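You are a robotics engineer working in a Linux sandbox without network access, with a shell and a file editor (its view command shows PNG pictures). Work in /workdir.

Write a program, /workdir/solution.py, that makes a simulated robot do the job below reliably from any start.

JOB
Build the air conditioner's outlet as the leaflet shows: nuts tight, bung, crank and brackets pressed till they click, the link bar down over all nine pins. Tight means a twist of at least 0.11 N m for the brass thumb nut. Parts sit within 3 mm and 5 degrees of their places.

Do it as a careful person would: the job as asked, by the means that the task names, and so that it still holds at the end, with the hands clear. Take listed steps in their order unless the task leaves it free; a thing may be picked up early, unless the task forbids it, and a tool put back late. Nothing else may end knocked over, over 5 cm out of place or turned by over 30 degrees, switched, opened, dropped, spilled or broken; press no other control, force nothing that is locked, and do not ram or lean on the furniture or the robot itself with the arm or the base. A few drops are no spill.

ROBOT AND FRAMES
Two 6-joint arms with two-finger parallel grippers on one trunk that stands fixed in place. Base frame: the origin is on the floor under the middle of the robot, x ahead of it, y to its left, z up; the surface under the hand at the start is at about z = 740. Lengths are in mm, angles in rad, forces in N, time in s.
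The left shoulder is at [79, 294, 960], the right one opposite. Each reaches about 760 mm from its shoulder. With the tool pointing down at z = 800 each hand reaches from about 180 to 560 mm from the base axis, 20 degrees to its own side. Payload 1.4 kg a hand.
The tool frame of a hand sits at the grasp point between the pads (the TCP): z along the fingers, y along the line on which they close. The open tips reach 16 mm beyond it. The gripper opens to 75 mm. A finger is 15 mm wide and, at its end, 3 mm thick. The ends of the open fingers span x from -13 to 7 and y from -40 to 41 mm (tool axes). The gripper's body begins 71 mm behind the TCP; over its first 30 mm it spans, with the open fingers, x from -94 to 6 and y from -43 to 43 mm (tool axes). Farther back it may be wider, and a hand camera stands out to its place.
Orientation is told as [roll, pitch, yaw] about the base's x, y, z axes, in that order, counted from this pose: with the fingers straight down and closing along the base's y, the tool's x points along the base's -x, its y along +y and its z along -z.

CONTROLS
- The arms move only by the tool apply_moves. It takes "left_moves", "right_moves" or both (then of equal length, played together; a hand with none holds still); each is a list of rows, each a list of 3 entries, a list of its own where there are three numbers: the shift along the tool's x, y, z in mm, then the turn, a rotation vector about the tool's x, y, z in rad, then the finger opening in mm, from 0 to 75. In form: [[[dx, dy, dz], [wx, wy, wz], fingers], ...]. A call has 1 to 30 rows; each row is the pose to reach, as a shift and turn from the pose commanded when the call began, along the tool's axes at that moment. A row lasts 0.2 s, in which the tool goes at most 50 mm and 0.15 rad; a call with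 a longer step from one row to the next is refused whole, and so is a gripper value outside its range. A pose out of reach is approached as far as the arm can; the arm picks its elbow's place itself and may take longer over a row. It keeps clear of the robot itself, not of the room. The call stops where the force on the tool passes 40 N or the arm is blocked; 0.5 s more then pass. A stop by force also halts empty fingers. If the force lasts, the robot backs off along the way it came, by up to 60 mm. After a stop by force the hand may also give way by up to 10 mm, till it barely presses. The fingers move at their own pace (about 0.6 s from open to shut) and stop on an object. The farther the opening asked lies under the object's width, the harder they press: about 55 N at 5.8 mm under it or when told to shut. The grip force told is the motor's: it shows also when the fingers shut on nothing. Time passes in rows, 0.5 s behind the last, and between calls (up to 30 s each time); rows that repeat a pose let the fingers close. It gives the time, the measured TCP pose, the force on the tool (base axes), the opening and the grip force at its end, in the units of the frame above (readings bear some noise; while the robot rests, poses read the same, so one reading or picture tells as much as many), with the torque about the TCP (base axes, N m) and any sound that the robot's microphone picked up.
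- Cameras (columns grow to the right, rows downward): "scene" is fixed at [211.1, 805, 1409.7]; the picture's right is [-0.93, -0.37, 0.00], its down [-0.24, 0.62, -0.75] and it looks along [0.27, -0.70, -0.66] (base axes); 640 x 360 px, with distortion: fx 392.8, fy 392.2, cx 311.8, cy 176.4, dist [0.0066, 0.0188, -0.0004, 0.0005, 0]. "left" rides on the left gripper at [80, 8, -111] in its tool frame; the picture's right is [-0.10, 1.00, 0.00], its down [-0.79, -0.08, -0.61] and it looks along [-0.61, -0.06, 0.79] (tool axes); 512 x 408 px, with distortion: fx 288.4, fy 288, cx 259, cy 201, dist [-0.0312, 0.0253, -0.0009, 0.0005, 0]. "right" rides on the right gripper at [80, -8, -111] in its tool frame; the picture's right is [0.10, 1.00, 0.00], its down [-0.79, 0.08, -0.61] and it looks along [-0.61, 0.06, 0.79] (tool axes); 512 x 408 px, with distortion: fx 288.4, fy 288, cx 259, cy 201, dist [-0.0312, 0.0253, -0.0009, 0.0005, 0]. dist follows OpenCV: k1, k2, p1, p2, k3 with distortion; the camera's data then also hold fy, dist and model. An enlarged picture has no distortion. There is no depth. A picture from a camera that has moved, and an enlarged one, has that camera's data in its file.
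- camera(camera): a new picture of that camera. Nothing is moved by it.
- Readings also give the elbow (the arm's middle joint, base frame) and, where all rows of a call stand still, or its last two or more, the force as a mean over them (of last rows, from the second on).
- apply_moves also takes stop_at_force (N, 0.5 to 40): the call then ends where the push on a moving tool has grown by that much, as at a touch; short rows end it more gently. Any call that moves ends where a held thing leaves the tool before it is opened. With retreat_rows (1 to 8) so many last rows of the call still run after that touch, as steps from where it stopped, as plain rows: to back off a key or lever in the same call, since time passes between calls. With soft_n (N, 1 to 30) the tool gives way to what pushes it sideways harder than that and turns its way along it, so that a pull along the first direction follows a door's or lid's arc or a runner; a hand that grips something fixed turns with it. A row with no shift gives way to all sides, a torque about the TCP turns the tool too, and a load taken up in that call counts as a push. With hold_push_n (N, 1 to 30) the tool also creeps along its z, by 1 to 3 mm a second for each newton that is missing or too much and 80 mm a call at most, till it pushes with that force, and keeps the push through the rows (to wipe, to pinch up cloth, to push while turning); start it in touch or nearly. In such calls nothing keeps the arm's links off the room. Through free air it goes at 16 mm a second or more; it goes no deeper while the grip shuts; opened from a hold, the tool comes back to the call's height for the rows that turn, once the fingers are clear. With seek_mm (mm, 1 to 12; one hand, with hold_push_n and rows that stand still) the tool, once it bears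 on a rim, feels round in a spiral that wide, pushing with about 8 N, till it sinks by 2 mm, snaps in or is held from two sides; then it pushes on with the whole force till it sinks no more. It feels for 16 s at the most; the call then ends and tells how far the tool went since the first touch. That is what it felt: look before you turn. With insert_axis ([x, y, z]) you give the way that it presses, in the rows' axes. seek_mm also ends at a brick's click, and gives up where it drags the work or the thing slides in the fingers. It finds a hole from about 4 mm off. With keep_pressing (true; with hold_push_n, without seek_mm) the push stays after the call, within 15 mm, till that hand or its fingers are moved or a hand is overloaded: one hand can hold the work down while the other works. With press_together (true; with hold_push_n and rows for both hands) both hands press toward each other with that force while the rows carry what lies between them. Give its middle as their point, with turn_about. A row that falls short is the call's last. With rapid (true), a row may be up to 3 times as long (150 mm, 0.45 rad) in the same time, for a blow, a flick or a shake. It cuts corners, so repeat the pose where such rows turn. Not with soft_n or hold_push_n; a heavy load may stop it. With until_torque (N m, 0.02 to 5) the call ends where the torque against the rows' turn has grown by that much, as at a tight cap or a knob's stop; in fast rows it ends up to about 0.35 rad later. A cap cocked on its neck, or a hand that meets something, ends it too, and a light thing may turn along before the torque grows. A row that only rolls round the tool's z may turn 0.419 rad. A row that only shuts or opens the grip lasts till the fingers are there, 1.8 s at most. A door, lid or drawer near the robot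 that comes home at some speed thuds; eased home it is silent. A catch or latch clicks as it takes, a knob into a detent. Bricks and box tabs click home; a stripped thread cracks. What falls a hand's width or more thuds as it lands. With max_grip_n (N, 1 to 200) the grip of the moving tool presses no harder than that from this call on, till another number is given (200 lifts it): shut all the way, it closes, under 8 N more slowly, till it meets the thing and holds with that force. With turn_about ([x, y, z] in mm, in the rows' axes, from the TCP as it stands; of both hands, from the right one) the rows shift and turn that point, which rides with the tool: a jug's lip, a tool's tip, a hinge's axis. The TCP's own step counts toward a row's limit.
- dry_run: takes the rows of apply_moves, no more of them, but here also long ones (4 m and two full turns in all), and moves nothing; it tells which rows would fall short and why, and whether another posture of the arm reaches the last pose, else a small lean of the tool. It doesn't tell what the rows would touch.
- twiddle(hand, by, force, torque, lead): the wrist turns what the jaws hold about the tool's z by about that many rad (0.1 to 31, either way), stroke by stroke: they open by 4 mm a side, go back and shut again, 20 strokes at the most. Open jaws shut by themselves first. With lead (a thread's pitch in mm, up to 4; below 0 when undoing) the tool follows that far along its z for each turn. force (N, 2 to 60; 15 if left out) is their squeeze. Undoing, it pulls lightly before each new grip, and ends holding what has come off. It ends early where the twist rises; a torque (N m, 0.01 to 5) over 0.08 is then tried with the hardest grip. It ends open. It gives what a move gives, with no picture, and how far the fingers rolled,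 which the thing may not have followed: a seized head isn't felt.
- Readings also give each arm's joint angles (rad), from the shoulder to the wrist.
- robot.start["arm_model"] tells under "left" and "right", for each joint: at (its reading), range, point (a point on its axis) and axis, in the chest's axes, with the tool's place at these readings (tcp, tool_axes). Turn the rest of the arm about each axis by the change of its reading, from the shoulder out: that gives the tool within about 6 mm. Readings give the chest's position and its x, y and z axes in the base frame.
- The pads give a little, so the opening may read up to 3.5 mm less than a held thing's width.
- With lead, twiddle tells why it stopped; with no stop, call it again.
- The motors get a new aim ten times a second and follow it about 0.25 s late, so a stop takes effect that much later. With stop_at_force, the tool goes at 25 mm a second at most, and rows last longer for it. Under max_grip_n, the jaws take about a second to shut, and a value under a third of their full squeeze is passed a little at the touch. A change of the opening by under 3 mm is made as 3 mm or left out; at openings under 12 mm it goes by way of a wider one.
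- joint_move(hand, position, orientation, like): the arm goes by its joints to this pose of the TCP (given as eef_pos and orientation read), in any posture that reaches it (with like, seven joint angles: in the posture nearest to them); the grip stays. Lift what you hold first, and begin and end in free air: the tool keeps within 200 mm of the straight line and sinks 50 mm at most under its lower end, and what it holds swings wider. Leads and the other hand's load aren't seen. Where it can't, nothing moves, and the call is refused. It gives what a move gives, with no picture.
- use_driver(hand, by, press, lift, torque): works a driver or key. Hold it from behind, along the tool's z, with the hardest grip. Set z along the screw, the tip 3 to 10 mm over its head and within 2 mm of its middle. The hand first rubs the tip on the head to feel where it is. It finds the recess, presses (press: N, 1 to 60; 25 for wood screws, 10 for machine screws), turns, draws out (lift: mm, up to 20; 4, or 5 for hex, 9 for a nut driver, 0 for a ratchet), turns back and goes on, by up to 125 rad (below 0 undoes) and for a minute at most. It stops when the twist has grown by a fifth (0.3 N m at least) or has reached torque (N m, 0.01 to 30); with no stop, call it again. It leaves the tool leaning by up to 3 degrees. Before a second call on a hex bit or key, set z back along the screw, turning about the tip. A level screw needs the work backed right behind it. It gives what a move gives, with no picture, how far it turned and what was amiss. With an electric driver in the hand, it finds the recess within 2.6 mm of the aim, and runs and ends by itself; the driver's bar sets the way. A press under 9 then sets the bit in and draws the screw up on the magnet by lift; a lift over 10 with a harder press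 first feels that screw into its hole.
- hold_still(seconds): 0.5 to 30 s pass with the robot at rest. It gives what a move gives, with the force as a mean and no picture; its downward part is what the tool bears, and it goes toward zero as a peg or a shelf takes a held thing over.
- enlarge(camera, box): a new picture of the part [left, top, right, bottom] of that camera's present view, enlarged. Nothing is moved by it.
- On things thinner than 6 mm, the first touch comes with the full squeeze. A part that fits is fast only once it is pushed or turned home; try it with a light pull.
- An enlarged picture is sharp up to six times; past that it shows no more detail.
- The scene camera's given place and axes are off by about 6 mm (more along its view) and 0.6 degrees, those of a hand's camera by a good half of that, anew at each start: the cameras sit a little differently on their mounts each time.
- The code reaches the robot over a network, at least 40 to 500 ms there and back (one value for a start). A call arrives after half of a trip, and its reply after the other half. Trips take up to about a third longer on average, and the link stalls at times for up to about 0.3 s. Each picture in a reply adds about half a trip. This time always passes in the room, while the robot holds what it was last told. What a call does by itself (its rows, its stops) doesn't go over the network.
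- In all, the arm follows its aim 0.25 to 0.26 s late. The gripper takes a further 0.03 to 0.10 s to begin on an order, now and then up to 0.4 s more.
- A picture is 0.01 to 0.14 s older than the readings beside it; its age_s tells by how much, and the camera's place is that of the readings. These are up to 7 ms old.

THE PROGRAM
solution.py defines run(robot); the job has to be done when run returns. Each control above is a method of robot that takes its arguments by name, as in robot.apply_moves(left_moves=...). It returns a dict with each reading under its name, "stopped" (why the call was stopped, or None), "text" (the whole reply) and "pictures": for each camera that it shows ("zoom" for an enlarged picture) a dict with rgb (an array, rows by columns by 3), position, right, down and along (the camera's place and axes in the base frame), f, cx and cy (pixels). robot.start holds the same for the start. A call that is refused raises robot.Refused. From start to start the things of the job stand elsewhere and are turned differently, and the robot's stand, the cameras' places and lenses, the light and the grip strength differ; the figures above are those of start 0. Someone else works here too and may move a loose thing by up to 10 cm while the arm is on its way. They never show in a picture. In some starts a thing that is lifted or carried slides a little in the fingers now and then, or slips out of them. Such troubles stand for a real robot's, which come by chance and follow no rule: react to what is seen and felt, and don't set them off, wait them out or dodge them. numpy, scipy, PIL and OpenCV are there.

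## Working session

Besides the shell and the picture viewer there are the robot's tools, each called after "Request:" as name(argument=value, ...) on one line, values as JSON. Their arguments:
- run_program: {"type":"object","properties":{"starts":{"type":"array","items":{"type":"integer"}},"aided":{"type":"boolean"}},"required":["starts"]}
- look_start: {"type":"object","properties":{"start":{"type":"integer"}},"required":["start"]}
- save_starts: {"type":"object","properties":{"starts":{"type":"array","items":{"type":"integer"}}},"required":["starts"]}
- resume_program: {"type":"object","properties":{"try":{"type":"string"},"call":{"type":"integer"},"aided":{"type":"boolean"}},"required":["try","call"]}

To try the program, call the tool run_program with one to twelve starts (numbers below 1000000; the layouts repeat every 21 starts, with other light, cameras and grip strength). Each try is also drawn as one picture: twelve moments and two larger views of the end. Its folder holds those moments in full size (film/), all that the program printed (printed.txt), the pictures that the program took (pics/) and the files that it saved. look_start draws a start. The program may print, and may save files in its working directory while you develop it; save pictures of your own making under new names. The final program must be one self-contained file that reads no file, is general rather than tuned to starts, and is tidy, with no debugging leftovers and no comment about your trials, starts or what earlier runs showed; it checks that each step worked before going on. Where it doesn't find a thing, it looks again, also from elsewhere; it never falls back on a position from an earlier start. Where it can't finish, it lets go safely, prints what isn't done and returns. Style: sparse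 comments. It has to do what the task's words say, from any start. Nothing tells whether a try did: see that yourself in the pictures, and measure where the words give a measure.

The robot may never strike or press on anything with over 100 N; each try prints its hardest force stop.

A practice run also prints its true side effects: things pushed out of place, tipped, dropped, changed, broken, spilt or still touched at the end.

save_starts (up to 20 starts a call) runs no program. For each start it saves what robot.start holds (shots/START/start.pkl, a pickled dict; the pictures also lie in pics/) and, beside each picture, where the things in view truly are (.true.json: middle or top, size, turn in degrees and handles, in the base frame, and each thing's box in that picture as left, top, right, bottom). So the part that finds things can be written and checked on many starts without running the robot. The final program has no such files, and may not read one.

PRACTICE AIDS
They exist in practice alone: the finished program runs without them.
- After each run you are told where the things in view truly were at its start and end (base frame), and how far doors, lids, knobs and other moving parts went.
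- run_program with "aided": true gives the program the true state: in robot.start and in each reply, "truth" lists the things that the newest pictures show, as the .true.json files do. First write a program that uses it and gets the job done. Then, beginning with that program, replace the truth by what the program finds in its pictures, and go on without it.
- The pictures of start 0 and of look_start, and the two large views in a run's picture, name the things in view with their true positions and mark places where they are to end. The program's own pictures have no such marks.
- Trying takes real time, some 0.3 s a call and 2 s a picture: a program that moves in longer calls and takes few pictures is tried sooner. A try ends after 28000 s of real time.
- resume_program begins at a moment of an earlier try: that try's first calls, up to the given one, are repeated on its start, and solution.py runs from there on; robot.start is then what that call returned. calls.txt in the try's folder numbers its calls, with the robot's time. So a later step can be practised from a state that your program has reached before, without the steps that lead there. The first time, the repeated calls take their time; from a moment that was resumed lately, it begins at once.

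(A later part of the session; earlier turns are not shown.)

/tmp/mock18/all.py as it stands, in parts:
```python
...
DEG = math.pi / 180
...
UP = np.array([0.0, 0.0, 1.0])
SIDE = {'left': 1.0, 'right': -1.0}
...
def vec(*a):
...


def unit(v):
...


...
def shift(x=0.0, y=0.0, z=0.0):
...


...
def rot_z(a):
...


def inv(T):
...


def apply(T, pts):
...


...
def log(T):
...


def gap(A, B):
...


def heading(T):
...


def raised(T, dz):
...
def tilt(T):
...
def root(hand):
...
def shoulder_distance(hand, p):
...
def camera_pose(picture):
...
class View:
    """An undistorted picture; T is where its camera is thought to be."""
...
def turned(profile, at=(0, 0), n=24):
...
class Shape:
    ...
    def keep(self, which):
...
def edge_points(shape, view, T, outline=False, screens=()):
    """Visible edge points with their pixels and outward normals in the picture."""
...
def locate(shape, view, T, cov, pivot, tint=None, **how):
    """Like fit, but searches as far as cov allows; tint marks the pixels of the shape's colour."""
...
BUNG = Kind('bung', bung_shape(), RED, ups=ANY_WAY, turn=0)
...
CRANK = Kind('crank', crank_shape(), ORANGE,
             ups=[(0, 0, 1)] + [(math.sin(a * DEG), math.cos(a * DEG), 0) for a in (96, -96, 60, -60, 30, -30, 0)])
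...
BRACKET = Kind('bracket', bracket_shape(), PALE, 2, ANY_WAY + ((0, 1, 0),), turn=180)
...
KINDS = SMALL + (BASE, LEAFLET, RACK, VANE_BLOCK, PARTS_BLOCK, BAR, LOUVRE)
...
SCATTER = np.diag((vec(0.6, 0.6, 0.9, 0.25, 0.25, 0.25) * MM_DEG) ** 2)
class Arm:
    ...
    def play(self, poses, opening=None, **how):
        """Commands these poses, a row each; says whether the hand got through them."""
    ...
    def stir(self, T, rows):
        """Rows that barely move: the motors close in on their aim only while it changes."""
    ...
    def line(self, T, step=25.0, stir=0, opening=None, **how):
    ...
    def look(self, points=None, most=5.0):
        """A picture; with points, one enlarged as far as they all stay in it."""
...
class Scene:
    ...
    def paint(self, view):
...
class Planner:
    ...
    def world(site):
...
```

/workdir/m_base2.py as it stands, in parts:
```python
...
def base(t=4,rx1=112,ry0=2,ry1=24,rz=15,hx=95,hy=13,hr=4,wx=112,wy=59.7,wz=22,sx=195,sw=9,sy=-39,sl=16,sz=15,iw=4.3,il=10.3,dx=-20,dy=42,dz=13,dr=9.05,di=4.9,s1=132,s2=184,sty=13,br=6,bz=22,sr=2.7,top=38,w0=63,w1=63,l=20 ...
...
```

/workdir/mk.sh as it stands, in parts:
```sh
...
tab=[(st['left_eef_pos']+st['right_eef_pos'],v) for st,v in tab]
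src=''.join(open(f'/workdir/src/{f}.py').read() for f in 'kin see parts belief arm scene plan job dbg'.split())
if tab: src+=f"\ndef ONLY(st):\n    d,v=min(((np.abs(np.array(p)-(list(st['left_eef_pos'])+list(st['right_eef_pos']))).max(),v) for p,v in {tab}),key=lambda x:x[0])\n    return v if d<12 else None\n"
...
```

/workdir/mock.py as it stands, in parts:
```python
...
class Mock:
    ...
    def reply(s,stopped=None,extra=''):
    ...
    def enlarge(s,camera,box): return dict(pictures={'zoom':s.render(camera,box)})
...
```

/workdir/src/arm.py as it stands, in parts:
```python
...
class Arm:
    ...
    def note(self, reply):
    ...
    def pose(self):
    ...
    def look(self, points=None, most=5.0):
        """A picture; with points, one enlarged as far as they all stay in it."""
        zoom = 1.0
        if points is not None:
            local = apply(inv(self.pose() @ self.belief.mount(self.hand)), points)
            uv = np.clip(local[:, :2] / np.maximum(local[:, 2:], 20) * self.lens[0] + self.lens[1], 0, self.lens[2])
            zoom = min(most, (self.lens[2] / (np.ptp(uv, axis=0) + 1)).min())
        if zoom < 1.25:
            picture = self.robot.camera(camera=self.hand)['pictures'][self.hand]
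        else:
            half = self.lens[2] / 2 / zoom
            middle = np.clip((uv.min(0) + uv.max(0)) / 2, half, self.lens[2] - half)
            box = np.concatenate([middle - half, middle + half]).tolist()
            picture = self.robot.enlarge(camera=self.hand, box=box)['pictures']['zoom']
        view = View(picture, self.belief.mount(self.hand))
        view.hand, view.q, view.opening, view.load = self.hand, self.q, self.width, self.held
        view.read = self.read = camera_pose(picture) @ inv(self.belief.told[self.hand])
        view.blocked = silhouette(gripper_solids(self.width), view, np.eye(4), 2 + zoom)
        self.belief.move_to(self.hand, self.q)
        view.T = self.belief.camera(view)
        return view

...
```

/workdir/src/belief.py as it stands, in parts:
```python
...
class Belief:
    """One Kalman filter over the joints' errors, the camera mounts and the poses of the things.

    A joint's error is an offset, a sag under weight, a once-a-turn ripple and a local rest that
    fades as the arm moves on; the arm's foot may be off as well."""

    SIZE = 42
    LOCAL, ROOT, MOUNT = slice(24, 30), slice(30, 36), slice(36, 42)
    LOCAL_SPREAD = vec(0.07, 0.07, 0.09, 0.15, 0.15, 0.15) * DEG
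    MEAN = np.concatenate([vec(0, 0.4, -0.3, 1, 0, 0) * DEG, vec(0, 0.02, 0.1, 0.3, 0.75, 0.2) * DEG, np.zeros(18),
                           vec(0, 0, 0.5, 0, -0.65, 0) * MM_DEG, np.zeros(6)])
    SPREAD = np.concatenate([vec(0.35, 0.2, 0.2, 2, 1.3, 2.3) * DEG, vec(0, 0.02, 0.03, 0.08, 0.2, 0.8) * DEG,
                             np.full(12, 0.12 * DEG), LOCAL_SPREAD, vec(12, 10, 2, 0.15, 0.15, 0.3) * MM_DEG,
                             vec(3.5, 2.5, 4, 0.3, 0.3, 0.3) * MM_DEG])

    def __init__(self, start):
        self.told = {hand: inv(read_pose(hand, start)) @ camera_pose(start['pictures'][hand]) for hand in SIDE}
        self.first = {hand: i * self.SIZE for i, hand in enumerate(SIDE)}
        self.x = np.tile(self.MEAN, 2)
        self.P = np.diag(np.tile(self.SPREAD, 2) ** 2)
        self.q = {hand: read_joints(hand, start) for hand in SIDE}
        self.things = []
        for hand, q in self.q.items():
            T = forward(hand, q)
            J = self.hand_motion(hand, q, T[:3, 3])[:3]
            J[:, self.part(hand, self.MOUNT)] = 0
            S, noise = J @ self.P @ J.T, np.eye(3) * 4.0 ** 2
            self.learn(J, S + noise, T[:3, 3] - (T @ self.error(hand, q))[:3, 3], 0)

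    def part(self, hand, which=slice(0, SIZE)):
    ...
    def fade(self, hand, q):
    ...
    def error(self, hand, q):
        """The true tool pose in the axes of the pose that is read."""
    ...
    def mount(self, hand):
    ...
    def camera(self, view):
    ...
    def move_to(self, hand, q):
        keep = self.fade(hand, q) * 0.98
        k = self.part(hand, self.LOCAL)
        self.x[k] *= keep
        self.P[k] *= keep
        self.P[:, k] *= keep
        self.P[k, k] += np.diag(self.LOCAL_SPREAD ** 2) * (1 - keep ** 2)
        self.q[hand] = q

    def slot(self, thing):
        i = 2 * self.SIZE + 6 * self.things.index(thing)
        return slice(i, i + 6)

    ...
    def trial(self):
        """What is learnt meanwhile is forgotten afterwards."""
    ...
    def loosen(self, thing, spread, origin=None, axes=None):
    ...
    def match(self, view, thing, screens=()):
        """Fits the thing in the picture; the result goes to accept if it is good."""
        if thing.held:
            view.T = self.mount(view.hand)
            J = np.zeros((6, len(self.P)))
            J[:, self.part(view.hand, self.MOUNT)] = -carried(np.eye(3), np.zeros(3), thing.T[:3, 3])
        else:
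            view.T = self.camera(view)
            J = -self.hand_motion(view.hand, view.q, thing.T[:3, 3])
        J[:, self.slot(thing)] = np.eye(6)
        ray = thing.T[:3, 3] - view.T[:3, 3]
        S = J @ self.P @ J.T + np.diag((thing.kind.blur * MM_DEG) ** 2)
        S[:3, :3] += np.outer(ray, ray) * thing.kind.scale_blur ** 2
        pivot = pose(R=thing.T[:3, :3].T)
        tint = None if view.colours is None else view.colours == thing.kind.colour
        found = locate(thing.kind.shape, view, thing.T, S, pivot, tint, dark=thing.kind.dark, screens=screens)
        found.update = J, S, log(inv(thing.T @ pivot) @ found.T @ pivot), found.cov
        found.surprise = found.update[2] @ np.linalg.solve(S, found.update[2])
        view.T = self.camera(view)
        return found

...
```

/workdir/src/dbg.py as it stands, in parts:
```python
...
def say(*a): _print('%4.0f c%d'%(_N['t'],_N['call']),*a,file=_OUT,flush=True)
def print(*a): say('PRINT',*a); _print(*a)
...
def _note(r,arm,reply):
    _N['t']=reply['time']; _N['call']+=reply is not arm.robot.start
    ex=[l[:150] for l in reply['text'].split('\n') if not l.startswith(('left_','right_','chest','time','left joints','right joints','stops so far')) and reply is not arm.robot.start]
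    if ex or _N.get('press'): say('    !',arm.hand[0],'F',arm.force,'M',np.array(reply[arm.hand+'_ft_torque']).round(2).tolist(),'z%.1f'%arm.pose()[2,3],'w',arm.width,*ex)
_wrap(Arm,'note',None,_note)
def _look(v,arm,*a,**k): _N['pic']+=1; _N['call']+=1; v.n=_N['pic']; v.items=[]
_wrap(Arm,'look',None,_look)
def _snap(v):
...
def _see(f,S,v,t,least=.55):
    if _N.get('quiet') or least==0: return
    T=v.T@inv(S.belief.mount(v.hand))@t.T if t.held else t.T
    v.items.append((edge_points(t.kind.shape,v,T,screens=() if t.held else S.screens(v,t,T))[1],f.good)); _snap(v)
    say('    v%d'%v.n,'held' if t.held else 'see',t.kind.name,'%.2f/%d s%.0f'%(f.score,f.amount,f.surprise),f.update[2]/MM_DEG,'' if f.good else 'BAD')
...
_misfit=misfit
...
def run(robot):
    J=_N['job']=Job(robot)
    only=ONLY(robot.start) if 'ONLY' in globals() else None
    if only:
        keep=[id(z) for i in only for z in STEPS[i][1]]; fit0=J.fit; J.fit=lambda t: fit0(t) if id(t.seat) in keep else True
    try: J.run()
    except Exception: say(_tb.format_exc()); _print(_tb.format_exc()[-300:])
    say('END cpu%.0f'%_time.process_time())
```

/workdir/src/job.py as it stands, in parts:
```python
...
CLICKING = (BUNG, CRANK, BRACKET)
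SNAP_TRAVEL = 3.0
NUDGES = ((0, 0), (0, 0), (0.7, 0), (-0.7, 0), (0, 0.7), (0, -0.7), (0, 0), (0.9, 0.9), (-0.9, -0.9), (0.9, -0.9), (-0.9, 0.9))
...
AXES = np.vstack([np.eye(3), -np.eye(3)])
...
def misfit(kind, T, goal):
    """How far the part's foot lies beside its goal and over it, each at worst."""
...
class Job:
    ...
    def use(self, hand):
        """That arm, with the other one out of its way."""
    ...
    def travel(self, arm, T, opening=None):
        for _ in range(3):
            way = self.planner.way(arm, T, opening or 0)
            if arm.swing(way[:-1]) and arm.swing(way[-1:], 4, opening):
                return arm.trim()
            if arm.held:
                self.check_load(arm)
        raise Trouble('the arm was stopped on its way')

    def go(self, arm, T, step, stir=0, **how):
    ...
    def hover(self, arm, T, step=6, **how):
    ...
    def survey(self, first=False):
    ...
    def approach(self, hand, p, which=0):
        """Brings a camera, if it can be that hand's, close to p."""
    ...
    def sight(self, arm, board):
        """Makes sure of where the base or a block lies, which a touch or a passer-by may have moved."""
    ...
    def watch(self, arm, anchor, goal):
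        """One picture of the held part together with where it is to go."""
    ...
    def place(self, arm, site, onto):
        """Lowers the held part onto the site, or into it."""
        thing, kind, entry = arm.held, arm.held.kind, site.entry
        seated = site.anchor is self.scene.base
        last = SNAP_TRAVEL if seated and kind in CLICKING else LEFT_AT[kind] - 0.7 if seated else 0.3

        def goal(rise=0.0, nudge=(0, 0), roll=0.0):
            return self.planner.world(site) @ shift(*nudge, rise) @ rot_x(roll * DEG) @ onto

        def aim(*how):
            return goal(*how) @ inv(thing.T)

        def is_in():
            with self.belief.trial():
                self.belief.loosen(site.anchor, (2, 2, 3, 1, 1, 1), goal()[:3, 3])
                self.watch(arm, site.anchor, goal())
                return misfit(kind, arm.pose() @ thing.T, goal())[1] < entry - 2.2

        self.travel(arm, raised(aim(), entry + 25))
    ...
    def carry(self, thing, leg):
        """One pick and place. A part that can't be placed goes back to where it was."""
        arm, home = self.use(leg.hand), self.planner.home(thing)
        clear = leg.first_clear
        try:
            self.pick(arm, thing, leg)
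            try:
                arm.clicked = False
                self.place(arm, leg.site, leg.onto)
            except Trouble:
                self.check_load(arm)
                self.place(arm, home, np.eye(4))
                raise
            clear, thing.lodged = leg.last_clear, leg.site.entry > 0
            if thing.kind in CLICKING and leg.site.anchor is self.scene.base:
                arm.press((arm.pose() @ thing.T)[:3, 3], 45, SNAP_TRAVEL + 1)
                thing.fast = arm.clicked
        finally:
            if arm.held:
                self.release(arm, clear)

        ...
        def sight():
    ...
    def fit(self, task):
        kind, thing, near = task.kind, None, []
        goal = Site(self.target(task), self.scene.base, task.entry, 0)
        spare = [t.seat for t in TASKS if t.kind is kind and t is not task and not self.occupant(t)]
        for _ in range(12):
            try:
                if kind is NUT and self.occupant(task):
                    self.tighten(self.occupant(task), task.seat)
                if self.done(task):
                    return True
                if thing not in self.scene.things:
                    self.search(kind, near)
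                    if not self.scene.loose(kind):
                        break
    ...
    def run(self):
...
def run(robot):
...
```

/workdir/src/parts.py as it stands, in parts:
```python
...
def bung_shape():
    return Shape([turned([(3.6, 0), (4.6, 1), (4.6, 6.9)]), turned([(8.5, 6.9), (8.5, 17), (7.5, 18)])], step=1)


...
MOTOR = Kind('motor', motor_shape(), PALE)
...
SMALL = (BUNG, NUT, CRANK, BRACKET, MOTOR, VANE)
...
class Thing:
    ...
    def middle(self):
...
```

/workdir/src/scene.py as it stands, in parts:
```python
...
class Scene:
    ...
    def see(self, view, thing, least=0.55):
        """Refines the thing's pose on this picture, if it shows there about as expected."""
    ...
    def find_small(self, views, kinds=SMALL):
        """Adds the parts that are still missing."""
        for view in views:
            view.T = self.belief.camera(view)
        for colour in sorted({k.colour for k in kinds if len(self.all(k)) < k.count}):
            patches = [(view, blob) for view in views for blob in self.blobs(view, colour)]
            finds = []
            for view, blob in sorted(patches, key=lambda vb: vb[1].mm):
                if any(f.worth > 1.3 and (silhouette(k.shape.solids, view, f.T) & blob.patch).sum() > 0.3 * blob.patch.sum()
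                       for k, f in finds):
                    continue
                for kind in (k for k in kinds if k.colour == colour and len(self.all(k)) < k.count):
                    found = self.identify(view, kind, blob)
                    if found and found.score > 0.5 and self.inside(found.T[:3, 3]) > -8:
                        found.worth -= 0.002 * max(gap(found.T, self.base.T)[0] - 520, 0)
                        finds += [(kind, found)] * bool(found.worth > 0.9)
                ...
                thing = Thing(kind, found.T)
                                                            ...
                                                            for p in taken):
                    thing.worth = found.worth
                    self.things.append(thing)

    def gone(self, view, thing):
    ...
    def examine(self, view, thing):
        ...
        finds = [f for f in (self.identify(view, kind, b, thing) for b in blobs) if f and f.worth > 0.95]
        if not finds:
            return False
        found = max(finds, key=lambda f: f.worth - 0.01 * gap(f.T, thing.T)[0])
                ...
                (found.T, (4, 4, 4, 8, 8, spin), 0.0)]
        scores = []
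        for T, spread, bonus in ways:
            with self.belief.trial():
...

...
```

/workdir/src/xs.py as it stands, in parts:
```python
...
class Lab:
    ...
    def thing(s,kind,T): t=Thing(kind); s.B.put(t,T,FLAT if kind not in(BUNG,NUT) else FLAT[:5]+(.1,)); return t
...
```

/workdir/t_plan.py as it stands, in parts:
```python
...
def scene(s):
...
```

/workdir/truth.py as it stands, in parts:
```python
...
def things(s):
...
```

```bash
cd /workdir && cp -r src src_021 && python - <<'P'
import re
def sub(f,a,b,n=1):
    s=open(f).read(); assert s.count(a)>=1,(f,a); open(f,'w').write(s.replace(a,b) if n==0 else s.replace(a,b,n))
# 1 look uses the reading
sub('src/arm.py',"""            picture = self.robot.camera(camera=self.hand)['pictures'][self.hand]
""","""            reply = self.robot.camera(camera=self.hand)
""")
sub('src/arm.py',"""            picture = self.robot.enlarge(camera=self.hand, box=box)['pictures']['zoom']
        view = View(picture, self.belief.mount(self.hand))
        view.hand, view.q, view.opening, view.load = self.hand, self.q, self.width, self.held
        view.read = self.read = camera_pose(picture) @ inv(self.belief.told[self.hand])
""","""            reply = self.robot.enlarge(camera=self.hand, box=box)
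        if self.hand + '_eef_pos' in reply:
            self.note(reply)
        view = View(reply['pictures'][self.hand if zoom < 1.25 else 'zoom'], self.belief.mount(self.hand))
        view.hand, view.q, view.read, view.opening, view.load = self.hand, self.q, self.read, self.width, self.held
""")
# 5 scale states, 2 process noise
sub('src/belief.py',"""        self.x = np.tile(self.MEAN, 2)
        self.P = np.diag(np.tile(self.SPREAD, 2) ** 2)
""","""        self.x = np.concatenate([self.MEAN, self.MEAN, np.zeros(len(SMALL))])
        self.P = np.diag(np.concatenate([self.SPREAD, self.SPREAD, np.full(len(SMALL), 0.01)]) ** 2)
""")
sub('src/belief.py',"i = 2 * self.SIZE + 6 * self.things.index(thing)","i = len(self.x) + 6 * self.things.index(thing)")
sub('src/belief.py',"""        ray = thing.T[:3, 3] - view.T[:3, 3]
        S = J""","""        T, ray = thing.T, thing.middle() - view.T[:3, 3]
        if thing.kind in SMALL:
            scale = 2 * self.SIZE + SMALL.index(thing.kind)
            T, J[:3, scale] = pose(ray * self.x[scale]) @ T, ray
        S = J""")
sub('src/belief.py',"""        found = locate(thing.kind.shape, view, thing.T, S, pivot, tint, dark=thing.kind.dark, screens=screens)
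        found.update = J, S, log(inv(thing.T @ pivot) @ found.T @ pivot), found.cov""","""        found = locate(thing.kind.shape, view, T, S, pivot, tint, dark=thing.kind.dark, screens=screens)
        found.update = J, S, log(inv(T @ pivot) @ found.T @ pivot), found.cov""")
sub('src/belief.py',"""        keep = self.fade(hand, q) * 0.98
        k = self.part(hand, self.LOCAL)
        self.x[k] *= keep
        self.P[k] *= keep
        self.P[:, k] *= keep
""","""        keep = self.fade(hand, q) * self.KEEP
        k = self.part(hand, self.LOCAL)
        self.x[k] *= keep
        self.P[k] *= keep[:, None]
        self.P[:, k] *= keep
""")
sub('src/belief.py',"""    LOCAL_SPREAD = vec(0.07, 0.07, 0.09, 0.15, 0.15, 0.15) * DEG
""","""    LOCAL_SPREAD, KEEP = vec(0.13, 0.07, 0.09, 0.15, 0.15, 0.15) * DEG, vec(0.8, 0.96, 0.97, 0.96, 0.93, 0.93)
""")
# 6 examine
s=open('src/scene.py').read()
a=s.index("        if not finds:\n            return False"); b=s.index("        scores = []\n        for T, spread, bonus in ways")
s=s[:a]+"""        spin = 4 if kind.turn or abs(thing.T[2, 2]) < 0.9 else 0.1
        ways, least = [(thing.T, (6, 6, 1.5, 2, 2, 1.5 * spin), 0.0)], 0.72
        if finds:
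            found = max(finds, key=lambda f: f.worth - 0.01 * gap(f.T, thing.T)[0])
            turn = found.T @ inv(found.rest)
            flat = shift(*turn[:2, 3], found.floor) @ rot_z(heading(turn)) @ found.rest
            stands = found.rest[2, 2] > 0.99
            spin, least, thing.worth = 0.1 if stands and not kind.turn else 4, 0.55, found.worth
            ways = [(flat, (4, 4, 0.4, 0.4, 0.4, spin) if stands else (4, 4, 0.7, 1.5, 1.5, spin), 0.07),
                    (found.T, (4, 4, 4, 8, 8, spin), 0.0)]
        if kind is MOTOR:
            ways += [(T @ rot_z(math.pi), *rest) for T, *rest in ways]
"""+s[b:]
s=s.replace("""        thing.worth = found.worth
        return self.see(view, thing).good
""","""        return self.see(view, thing, least).good
""")
open('src/scene.py','w').write(s)
sub('src/parts.py',"turned([(3.6, 0), (4.6, 1), (4.6, 6.9)])","turned([(3.6, 0), (4.6, 1), (4.6, 6.9)])")
P
python - <<'P'
import sys; sys.path.insert(0,'/workdir')
import os; os.chdir('/workdir')
from truth import things
for s in (0,3,9):
    for t in things(s):
        print(s,{k:v for k,v in t.items() if k in('name','size','centre','top','yaw','turn')})
P
```

```text
0 {'name': 'air outlet base', 'centre': [519.0, 47.0, 759.0], 'size': [410.0, 126.0, 38.0], 'yaw': -87.0}
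0 {'name': 'vane', 'centre': [681.0, 448.0, 774.0], 'size': [18.0, 47.0, 67.0], 'yaw': 61.0}
0 {'name': 'vane', 'centre': [334.0, 307.0, 778.0], 'size': [18.0, 47.0, 67.0], 'yaw': -87.0}
0 {'name': 'vane', 'centre': [277.0, 450.0, 774.0], 'size': [18.0, 47.0, 67.0], 'yaw': 156.0}
0 {'name': 'vane', 'centre': [384.0, 417.0, 774.0], 'size': [18.0, 47.0, 67.0], 'yaw': -97.0}
0 {'name': 'vane', 'centre': [476.0, 422.0, 774.0], 'size': [18.0, 47.0, 67.0], 'yaw': 94.0}
0 {'name': 'vane', 'centre': [270.0, 368.0, 774.0], 'size': [18.0, 47.0, 67.0], 'yaw': 17.0}
0 {'name': 'vane', 'centre': [572.0, 362.0, 778.0], 'size': [18.0, 47.0, 67.0], 'yaw': -87.0}
0 {'name': 'vane', 'centre': [730.0, 205.0, 774.0], 'size': [18.0, 47.0, 67.0], 'yaw': 142.0}
0 {'name': 'swing motor', 'centre': [297.0, -333.0, 755.0], 'size': [66.0, 28.0, 31.0], 'yaw': -46.0}
0 {'name': 'link bar', 'centre': [306.0, 65.0, 763.0], 'size': [360.0, 14.0, 11.0], 'yaw': -94.0}
0 {'name': 'louvre', 'centre': [378.0, 60.0, 763.0], 'size': [406.0, 42.0, 10.0], 'yaw': -94.0}
0 {'name': 'drain bung', 'centre': [480.0, -325.0, 749.0], 'size': [17.0, 17.0, 18.0], 'yaw': 137.0}
0 {'name': 'brass thumb nut', 'centre': [250.0, 75.0, 747.0], 'size': [20.0, 20.0, 14.0], 'yaw': -150.0}
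0 {'name': 'brass thumb nut', 'centre': [623.0, -145.0, 747.0], 'size': [20.0, 20.0, 14.0], 'yaw': 91.0}
0 {'name': 'louvre bracket', 'centre': [627.0, -97.0, 746.0], 'size': [12.0, 30.0, 35.0], 'yaw': -72.0}
0 {'name': 'louvre bracket', 'centre': [607.0, -339.0, 746.0], 'size': [12.0, 30.0, 35.0], 'yaw': 165.0}
0 {'name': 'crank', 'centre': [419.0, -333.0, 746.0], 'size': [13.0, 28.0, 46.0], 'yaw': 102.0}
3 {'name': 'air outlet base', 'centre': [575.0, -40.0, 759.0], 'size': [410.0, 126.0, 38.0], 'yaw': -94.0}
3 {'name': 'vane', 'centre': [292.0, 194.0, 774.0], 'size': [18.0, 47.0, 67.0], 'yaw': -140.0}
3 {'name': 'vane', 'centre': [313.0, 90.0, 774.0], 'size': [18.0, 47.0, 67.0], 'yaw': 6.0}
3 {'name': 'vane', 'centre': [755.0, 256.0, 774.0], 'size': [18.0, 47.0, 67.0], 'yaw': -5.0}
3 {'name': 'vane', 'centre': [706.0, 58.0, 774.0], 'size': [18.0, 47.0, 67.0], 'yaw': 5.0}
3 {'name': 'vane', 'centre': [377.0, 409.0, 774.0], 'size': [18.0, 47.0, 67.0], 'yaw': 122.0}
3 {'name': 'vane', 'centre': [442.0, 355.0, 774.0], 'size': [18.0, 47.0, 67.0], 'yaw': 31.0}
3 {'name': 'vane', 'centre': [510.0, 352.0, 774.0], 'size': [18.0, 47.0, 67.0], 'yaw': -61.0}
3 {'name': 'swing motor', 'centre': [704.0, -170.0, 755.0], 'size': [66.0, 28.0, 31.0], 'yaw': -70.0}
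3 {'name': 'link bar', 'centre': [366.0, -50.0, 763.0], 'size': [360.0, 14.0, 11.0], 'yaw': -90.0}
3 {'name': 'louvre', 'centre': [439.0, -50.0, 763.0], 'size': [406.0, 42.0, 10.0], 'yaw': -90.0}
3 {'name': 'drain bung', 'centre': [356.0, -435.0, 749.0], 'size': [17.0, 17.0, 18.0], 'yaw': 20.0}
3 {'name': 'brass thumb nut', 'centre': [329.0, -150.0, 747.0], 'size': [20.0, 20.0, 14.0], 'yaw': -83.0}
3 {'name': 'brass thumb nut', 'centre': [507.0, -401.0, 749.0], 'size': [20.0, 20.0, 14.0], 'yaw': 1.0}
3 {'name': 'louvre bracket', 'centre': [782.0, -372.0, 746.0], 'size': [12.0, 30.0, 35.0], 'yaw': -141.0}
3 {'name': 'louvre bracket', 'centre': [483.0, -442.0, 746.0], 'size': [12.0, 30.0, 35.0], 'yaw': -148.0}
3 {'name': 'vane', 'centre': [706.0, 130.0, 774.0], 'size': [18.0, 47.0, 67.0], 'yaw': 138.0}
3 {'name': 'crank', 'centre': [312.0, -246.0, 746.0], 'size': [13.0, 28.0, 46.0], 'yaw': -94.0}
9 {'name': 'air outlet base', 'centre': [509.0, 117.0, 759.0], 'size': [410.0, 126.0, 38.0], 'yaw': -90.0}
9 {'name': 'vane', 'centre': [510.0, 530.0, 774.0], 'size': [18.0, 47.0, 67.0], 'yaw': -155.0}
9 {'name': 'vane', 'centre': [435.0, 524.0, 774.0], 'size': [18.0, 47.0, 67.0], 'yaw': -8.0}
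9 {'name': 'vane', 'centre': [355.0, 547.0, 774.0], 'size': [18.0, 47.0, 67.0], 'yaw': 132.0}
9 {'name': 'vane', 'centre': [694.0, 414.0, 774.0], 'size': [18.0, 47.0, 67.0], 'yaw': -8.0}
9 {'name': 'vane', 'centre': [488.0, 416.0, 778.0], 'size': [18.0, 47.0, 67.0], 'yaw': -91.0}
9 {'name': 'vane', 'centre': [588.0, 510.0, 774.0], 'size': [18.0, 47.0, 67.0], 'yaw': -103.0}
9 {'name': 'vane', 'centre': [568.0, 414.0, 778.0], 'size': [18.0, 47.0, 67.0], 'yaw': -91.0}
9 {'name': 'vane', 'centre': [567.0, 370.0, 778.0], 'size': [18.0, 47.0, 67.0], 'yaw': -91.0}
9 {'name': 'swing motor', 'centre': [674.0, -161.0, 755.0], 'size': [66.0, 28.0, 31.0], 'yaw': -125.0}
9 {'name': 'link bar', 'centre': [287.0, 71.0, 763.0], 'size': [360.0, 14.0, 11.0], 'yaw': -92.0}
9 {'name': 'louvre', 'centre': [360.0, 69.0, 763.0], 'size': [406.0, 42.0, 10.0], 'yaw': -92.0}
9 {'name': 'drain bung', 'centre': [251.0, -218.0, 749.0], 'size': [17.0, 17.0, 18.0], 'yaw': 37.0}
9 {'name': 'brass thumb nut', 'centre': [620.0, -40.0, 747.0], 'size': [20.0, 20.0, 14.0], 'yaw': 145.0}
9 {'name': 'brass thumb nut', 'centre': [532.0, -310.0, 747.0], 'size': [20.0, 20.0, 14.0], 'yaw': 175.0}
9 {'name': 'louvre bracket', 'centre': [475.0, -123.0, 746.0], 'size': [12.0, 30.0, 35.0], 'yaw': 177.0}
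9 {'name': 'louvre bracket', 'centre': [300.0, -300.0, 746.0], 'size': [12.0, 30.0, 35.0], 'yaw': -24.0}
```

```bash
cd /workdir && cat lastpics.py; grep -n "FIT bung" -A12 runs/021_start9/out.txt | head -5; grep -n "held bung" runs/021_start9/out.txt | head -3; ls runs/021_start9/v0[23]*
```

```text
"""python lastpics.py run call call ... : montage of raw pictures by call number"""
import sys,glob,os,cv2,numpy as np
run=sys.argv[1]; calls=[l.split() for l in open(f'/workdir/runs/{run}/calls.txt')]
pics=sorted(f for f in glob.glob(f'/workdir/runs/{run}/pics/*.png') if not os.path.basename(f).startswith('000_'))
pc=[int(c[0]) for c in calls if c[-1] in('camera','enlarge')]
pics.sort(key=lambda f:int(os.path.basename(f).split('_')[0]))
ims=[]
for c in sys.argv[2:]:
    i=min(range(len(pc)),key=lambda i:abs(pc[i]-int(c))); im=cv2.resize(cv2.imread(pics[i]),(512,408)); im=(255*(im/255.)**.75).astype(np.uint8); cv2.putText(im,f'c{pc[i]} v{i+1}',(4,400),0,.6,(0,255,255),1); ims.append(im)
n=min(3,len(ims)); ims+=[ims[0]*0]*(-len(ims)%n)
cv2.imwrite('/workdir/v/a.jpg',np.vstack([np.hstack(ims[i:i+n]) for i in range(0,len(ims),n)]))
50:  80 c51 FIT bung [-20.   42.    6.2] cpu29
51- 108 c52       trim [ 0.1 -1.   0.2] 0.3
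52- 116 c54       trim [ 0.3 -0.3  0.5] 0.2
53- 116 c55     v27 see parts block 0.98/74 s1 [-0.7 -0.9  0.1 -0.2  0.1 -0.1] 
54- 116 c56     v28 see bung 0.84/77 s0 [ 0.   0.   0.6 -0.3  0.1  0. ] 
62: 132 c68     v32 held bung 0.75/55 s1 [ 0.3  0.1  0.2 -0.4 -0.1  0.2] 
68: 137 c72     v34 held bung 0.72/32 s0 [-0.1 -0.  -0.   0.   0.2 -0. ] 
71: 140 c74     v35 held bung 0.72/40 s1 [ 0.4 -0.  -0.6  0.2 -0.1 -0.1] 
runs/021_start9/v027.jpg
runs/021_start9/v028.jpg
runs/021_start9/v029.jpg
runs/021_start9/v030.jpg
runs/021_start9/v031.jpg
runs/021_start9/v032.jpg
runs/021_start9/v033.jpg
runs/021_start9/v034.jpg
runs/021_start9/v035.jpg
runs/021_start9/v036.jpg
runs/021_start9/v037.jpg
runs/021_start9/v038.jpg
runs/021_start9/v039.jpg
```

```bash
cd /workdir && python - <<'P'
def sub(f,a,b,n=1):
    s=open(f).read(); assert s.count(a)>=1,(f,a); open(f,'w').write(s.replace(a,b) if n==0 else s.replace(a,b,n))
sub('src/dbg.py',"""def _look(v,arm,*a,**k): _N['pic']+=1; _N['call']+=1; v.n=_N['pic']; v.items=[]
""","""class _TimeUp(BaseException): pass
def _look(v,arm,*a,**k):
    _N['pic']+=1; v.n=_N['pic']; v.items=[]
    if v.n>_N.get('limit',520): raise _TimeUp()
_FITS=[]
""")
sub('src/dbg.py',"""    v.items.append((edge_points(""","""    _C=inv(v.T); _FITS.append(dict(n=v.n,kind=t.kind.name,held=t.held,C=_C@(v.T@inv(S.belief.mount(v.hand))@f.T if t.held else f.T),cam=v.T,mount=S.belief.mount(v.hand),hand=v.hand,opening=v.opening,score=f.score,amount=f.amount,good=f.good,
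        screens=[(next((k.name for k in KINDS if k.shape is s),'beam'),_C@To) for s,To in (() if t.held else S.screens(v,t,T))]))
    v.items.append((edge_points(""")
sub('src/dbg.py',"""    try: J.run()
    except Exception: say(_tb.format_exc()); _print(_tb.format_exc()[-300:])
""","""    try: J.run()
    except _TimeUp: print('TIME UP')
    except Exception: say(_tb.format_exc()); _print(_tb.format_exc()[-300:])
    _pk.dump(_FITS,open('fits.pkl','wb')); say('scales',J.belief.x[84:]*100)
""")
sub('src/dbg.py',"""    if only:
""","""    if only and isinstance(only[0],str): EXPERIMENT(J,only[0]); only=only[1:]
    if only:
""")
sub('src/dbg.py',"'left joints','right joints','stops so far')","'left joints','right joints','stops so far','picture','Picture')")
sub('mk.sh',"'kin see parts belief arm scene plan job dbg'.split())","('kin see parts belief arm scene plan job dbg '+__import__('os').environ.get('X','')).split())")
P
cat > src/e1.py <<'P'

def EXPERIMENT(J,mode):
    _N['limit']=150
    LOG=[]
    def lash():
        J.use(None); J.survey(True); base=J.scene.base
        for hand in SIDE:
            p=apply(base.T,(0,13,15)); p=min((apply(base.T,(x,13,15)) for x in (-160,160)),key=lambda p:shoulder_distance(hand,p))
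            arm=J.approach(hand,p); hand=arm.hand
            r=unit((arm.read[:3,3]-root(hand))*(1,1,0)); t=np.cross(UP,r); home=arm.sent
            pts=p+45*AXES
            J.sight(arm,base); J.scene.see(arm.look(pts,3),base)
            def rec(name):
                v=arm.look(pts,3)
                with J.belief.trial():
                    J.belief.loosen(base,(3,3,1.5,.2,.2,.3),p); T0=base.T
                    J.scene.paint(v); f=J.belief.match(v,base)
                d=p-apply(f.T@inv(T0),p); m=(arm.read-home)[:3,3]; c=(arm.sent-home)[:3,3]
                say('lash',hand,name,'cmd t%.1f z%.1f'%(c@t,c[2]),'read t%.1f r%.1f z%.1f'%(m@t,m@r,m[2]),'dev t%.2f r%.2f z%.2f'%(d@t,d@r,d[2]),'sc%.2f'%f.score,'F t%.1f r%.1f'%(arm.force@t,arm.force@r),'R%.0f'%shoulder_distance(hand,p))
            at=lambda a,z=0,b=0: pose(t*a+UP*z+r*b)@home
            if mode=='lashA':
                for a in [1,2,3,4,5,6,5,4,3,2,1,0,-1,-2,-3,-2,-1,0,1]: arm.play([at(a)]+arm.stir(at(a),3)); rec('step')
                for i in range(8): arm.play(arm.stir(at(1),6)); rec('stir')
            else:
                for s in (1,-1,1,-1):
                    arm.play([at(-6*s,8)]*3); arm.play([at(-a*s,8) for a in (5,4,3,2,1,0)]+arm.stir(at(0,8),3)); rec('from%d'%s)
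                    arm.play([at(0,z) for z in (6.5,5,3.5,2,.5)]+arm.stir(at(0,0),3)); rec('down')
                    arm.play([at(0,z) for z in (3,6,8)]+arm.stir(at(0,8),3)); rec('up')
                    arm.play([at(0,8,2)]+arm.stir(at(0,8,2),6)); rec('radial')
                    arm.play([at(s*1,8,2)]+arm.stir(at(s*1,8,2),6)); rec('on')
                    arm.play([at(0,8,2)]+arm.stir(at(0,8,2),6)); rec('back')
    if mode.startswith('lash'): J.run=lash; return
    place0=J.place; rng=np.random.default_rng(1); left=[1]
    def place(arm,site,onto):
        thing,kind,entry=arm.held,arm.held.kind,site.entry
        if site.anchor is not J.scene.base or kind.name not in mode or not left[0]: return place0(arm,site,onto)
        left[0]-=1
        goal=lambda rise=0.,n=(0,0): J.planner.world(site)@shift(*n,rise)@onto
        aim=lambda *a: goal(*a)@inv(thing.T)
        J.travel(arm,raised(aim(),entry+25)); J.sight(arm,site.anchor); J.watch(arm,site.anchor,goal())
        for variant,off in [('peck',0),('seek',1.8),('spiral',1.3),('peck',0),('seek',1.8),('spiral',1.3),('peck',0),('seek',0),('spiral',0),('peck',0),('seek',2.5),('spiral',0)]:
            a=rng.uniform(0,6.28); n=off*vec(math.cos(a),math.sin(a))
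            J.hover(arm,aim(entry+3,n)); J.watch(arm,site.anchor,goal()); b0=site.anchor.T
            if variant=='peck': arm.line(aim(entry-4,n),1.5,3)
            if variant=='spiral':
                k=np.arange(24); rr=.6+1.6*k/23
                arm.play([arm.aim(aim(entry+1.5,n))]+[arm.aim(aim(entry+.5-3*i/23,n+r*vec(math.cos(i*math.pi/3),math.sin(i*math.pi/3)))) for i,r in zip(k,rr)]+[arm.aim(aim(entry-z,n)) for z in (3,3.5,4,4.1,4)])
            if variant=='seek':
                arm.line(aim(entry+.5,n),1.5,2); _N['press']=1
                try: arm.play([arm.sent]*3,hold_push_n=6,seek_mm=4,insert_axis=(arm.pose()[:3,:3].T@-UP).tolist())
                except Exception as e: say('REFUSED',str(e)[:300])
                arm.sent,arm.doubt=arm.read,4*SCATTER; _N['press']=0
            with J.belief.trial():
                J.belief.loosen(site.anchor,(3,3,3,1,1,1),goal()[:3,3]); J.watch(arm,site.anchor,goal())
                m=_misfit(kind,arm.pose()@thing.T,goal()); d=(arm.pose()@thing.T-goal())[:2,3]
            J.go(arm,aim(entry+6),3,1); J.sight(arm,site.anchor)
            say('TRIAL',kind.name,variant,off,'IN' if m[1]<entry-2.2 else 'out','depth%.1f'%(entry-m[1]),d,'base moved',(site.anchor.T-b0)[:2,3],'tilt%.0f'%(tilt(arm.pose())/DEG))
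        return place0(arm,site,onto)
    J.place=place
P
python - <<'P'
def sub(f,a,b,n=1):
    s=open(f).read(); assert s.count(a)>=1,(f,a); open(f,'w').write(s.replace(a,b) if n==0 else s.replace(a,b,n))
import os; os.chdir('/workdir')
sub('src/job.py',"""                return misfit(kind, arm.pose() @ thing.T, goal())[1] < entry - 2.2
""","""                return misfit(kind, arm.pose() @ thing.T, goal())[1] < entry - (0.9 if kind is BUNG else 2.2)
""")
sub('src/job.py',"""            for _ in range(3):
                self.hover(arm, aim(entry + 3, start, roll))
                self.watch(arm, site.anchor, goal())
                if misfit(kind, arm.pose() @ thing.T, goal(entry + 3, start, roll))[0] < (0.7 if kind in SMALL else 1.2):
                    break
""","""            for _ in range(3):
                before = aim(entry + 3, start, roll) @ inv(self.belief.error(arm.hand, arm.q))
                self.hover(arm, aim(entry + 3, start, roll))
                self.watch(arm, site.anchor, goal())
                misfit(kind, arm.pose() @ thing.T, goal(entry + 3, start, roll))
                if gap(before, aim(entry + 3, start, roll) @ inv(self.belief.error(arm.hand, arm.q)))[0] < 1.5:
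                    break
""")
sub('src/job.py',"last = SNAP_TRAVEL if seated and kind in CLICKING else","last = SNAP_TRAVEL[kind] if seated and kind in CLICKING else")
sub('src/job.py',"SNAP_TRAVEL = 3.0","SNAP_TRAVEL = {BUNG: 4.5, CRANK: 3.0, BRACKET: 3.0}")
sub('src/job.py',"45, SNAP_TRAVEL + 1)","45, SNAP_TRAVEL[thing.kind] + 1)")
sub('src/job.py',"for _ in range(12):\n            try:","for _ in range(5):\n            try:")
P
X=e1 ./mk.sh "{0:['lashA',0],1:['lashB',0],5:['lashA',0],6:['lashB',0],9:['nut',1,2],13:['nut',1,2],8:['vane',4],12:['vane',4],16:['none',0,7,8],18:['none',0,7,8],11:['none',0,7,8],4:['none',0,7,8]}"
```

```text
(no output)
```

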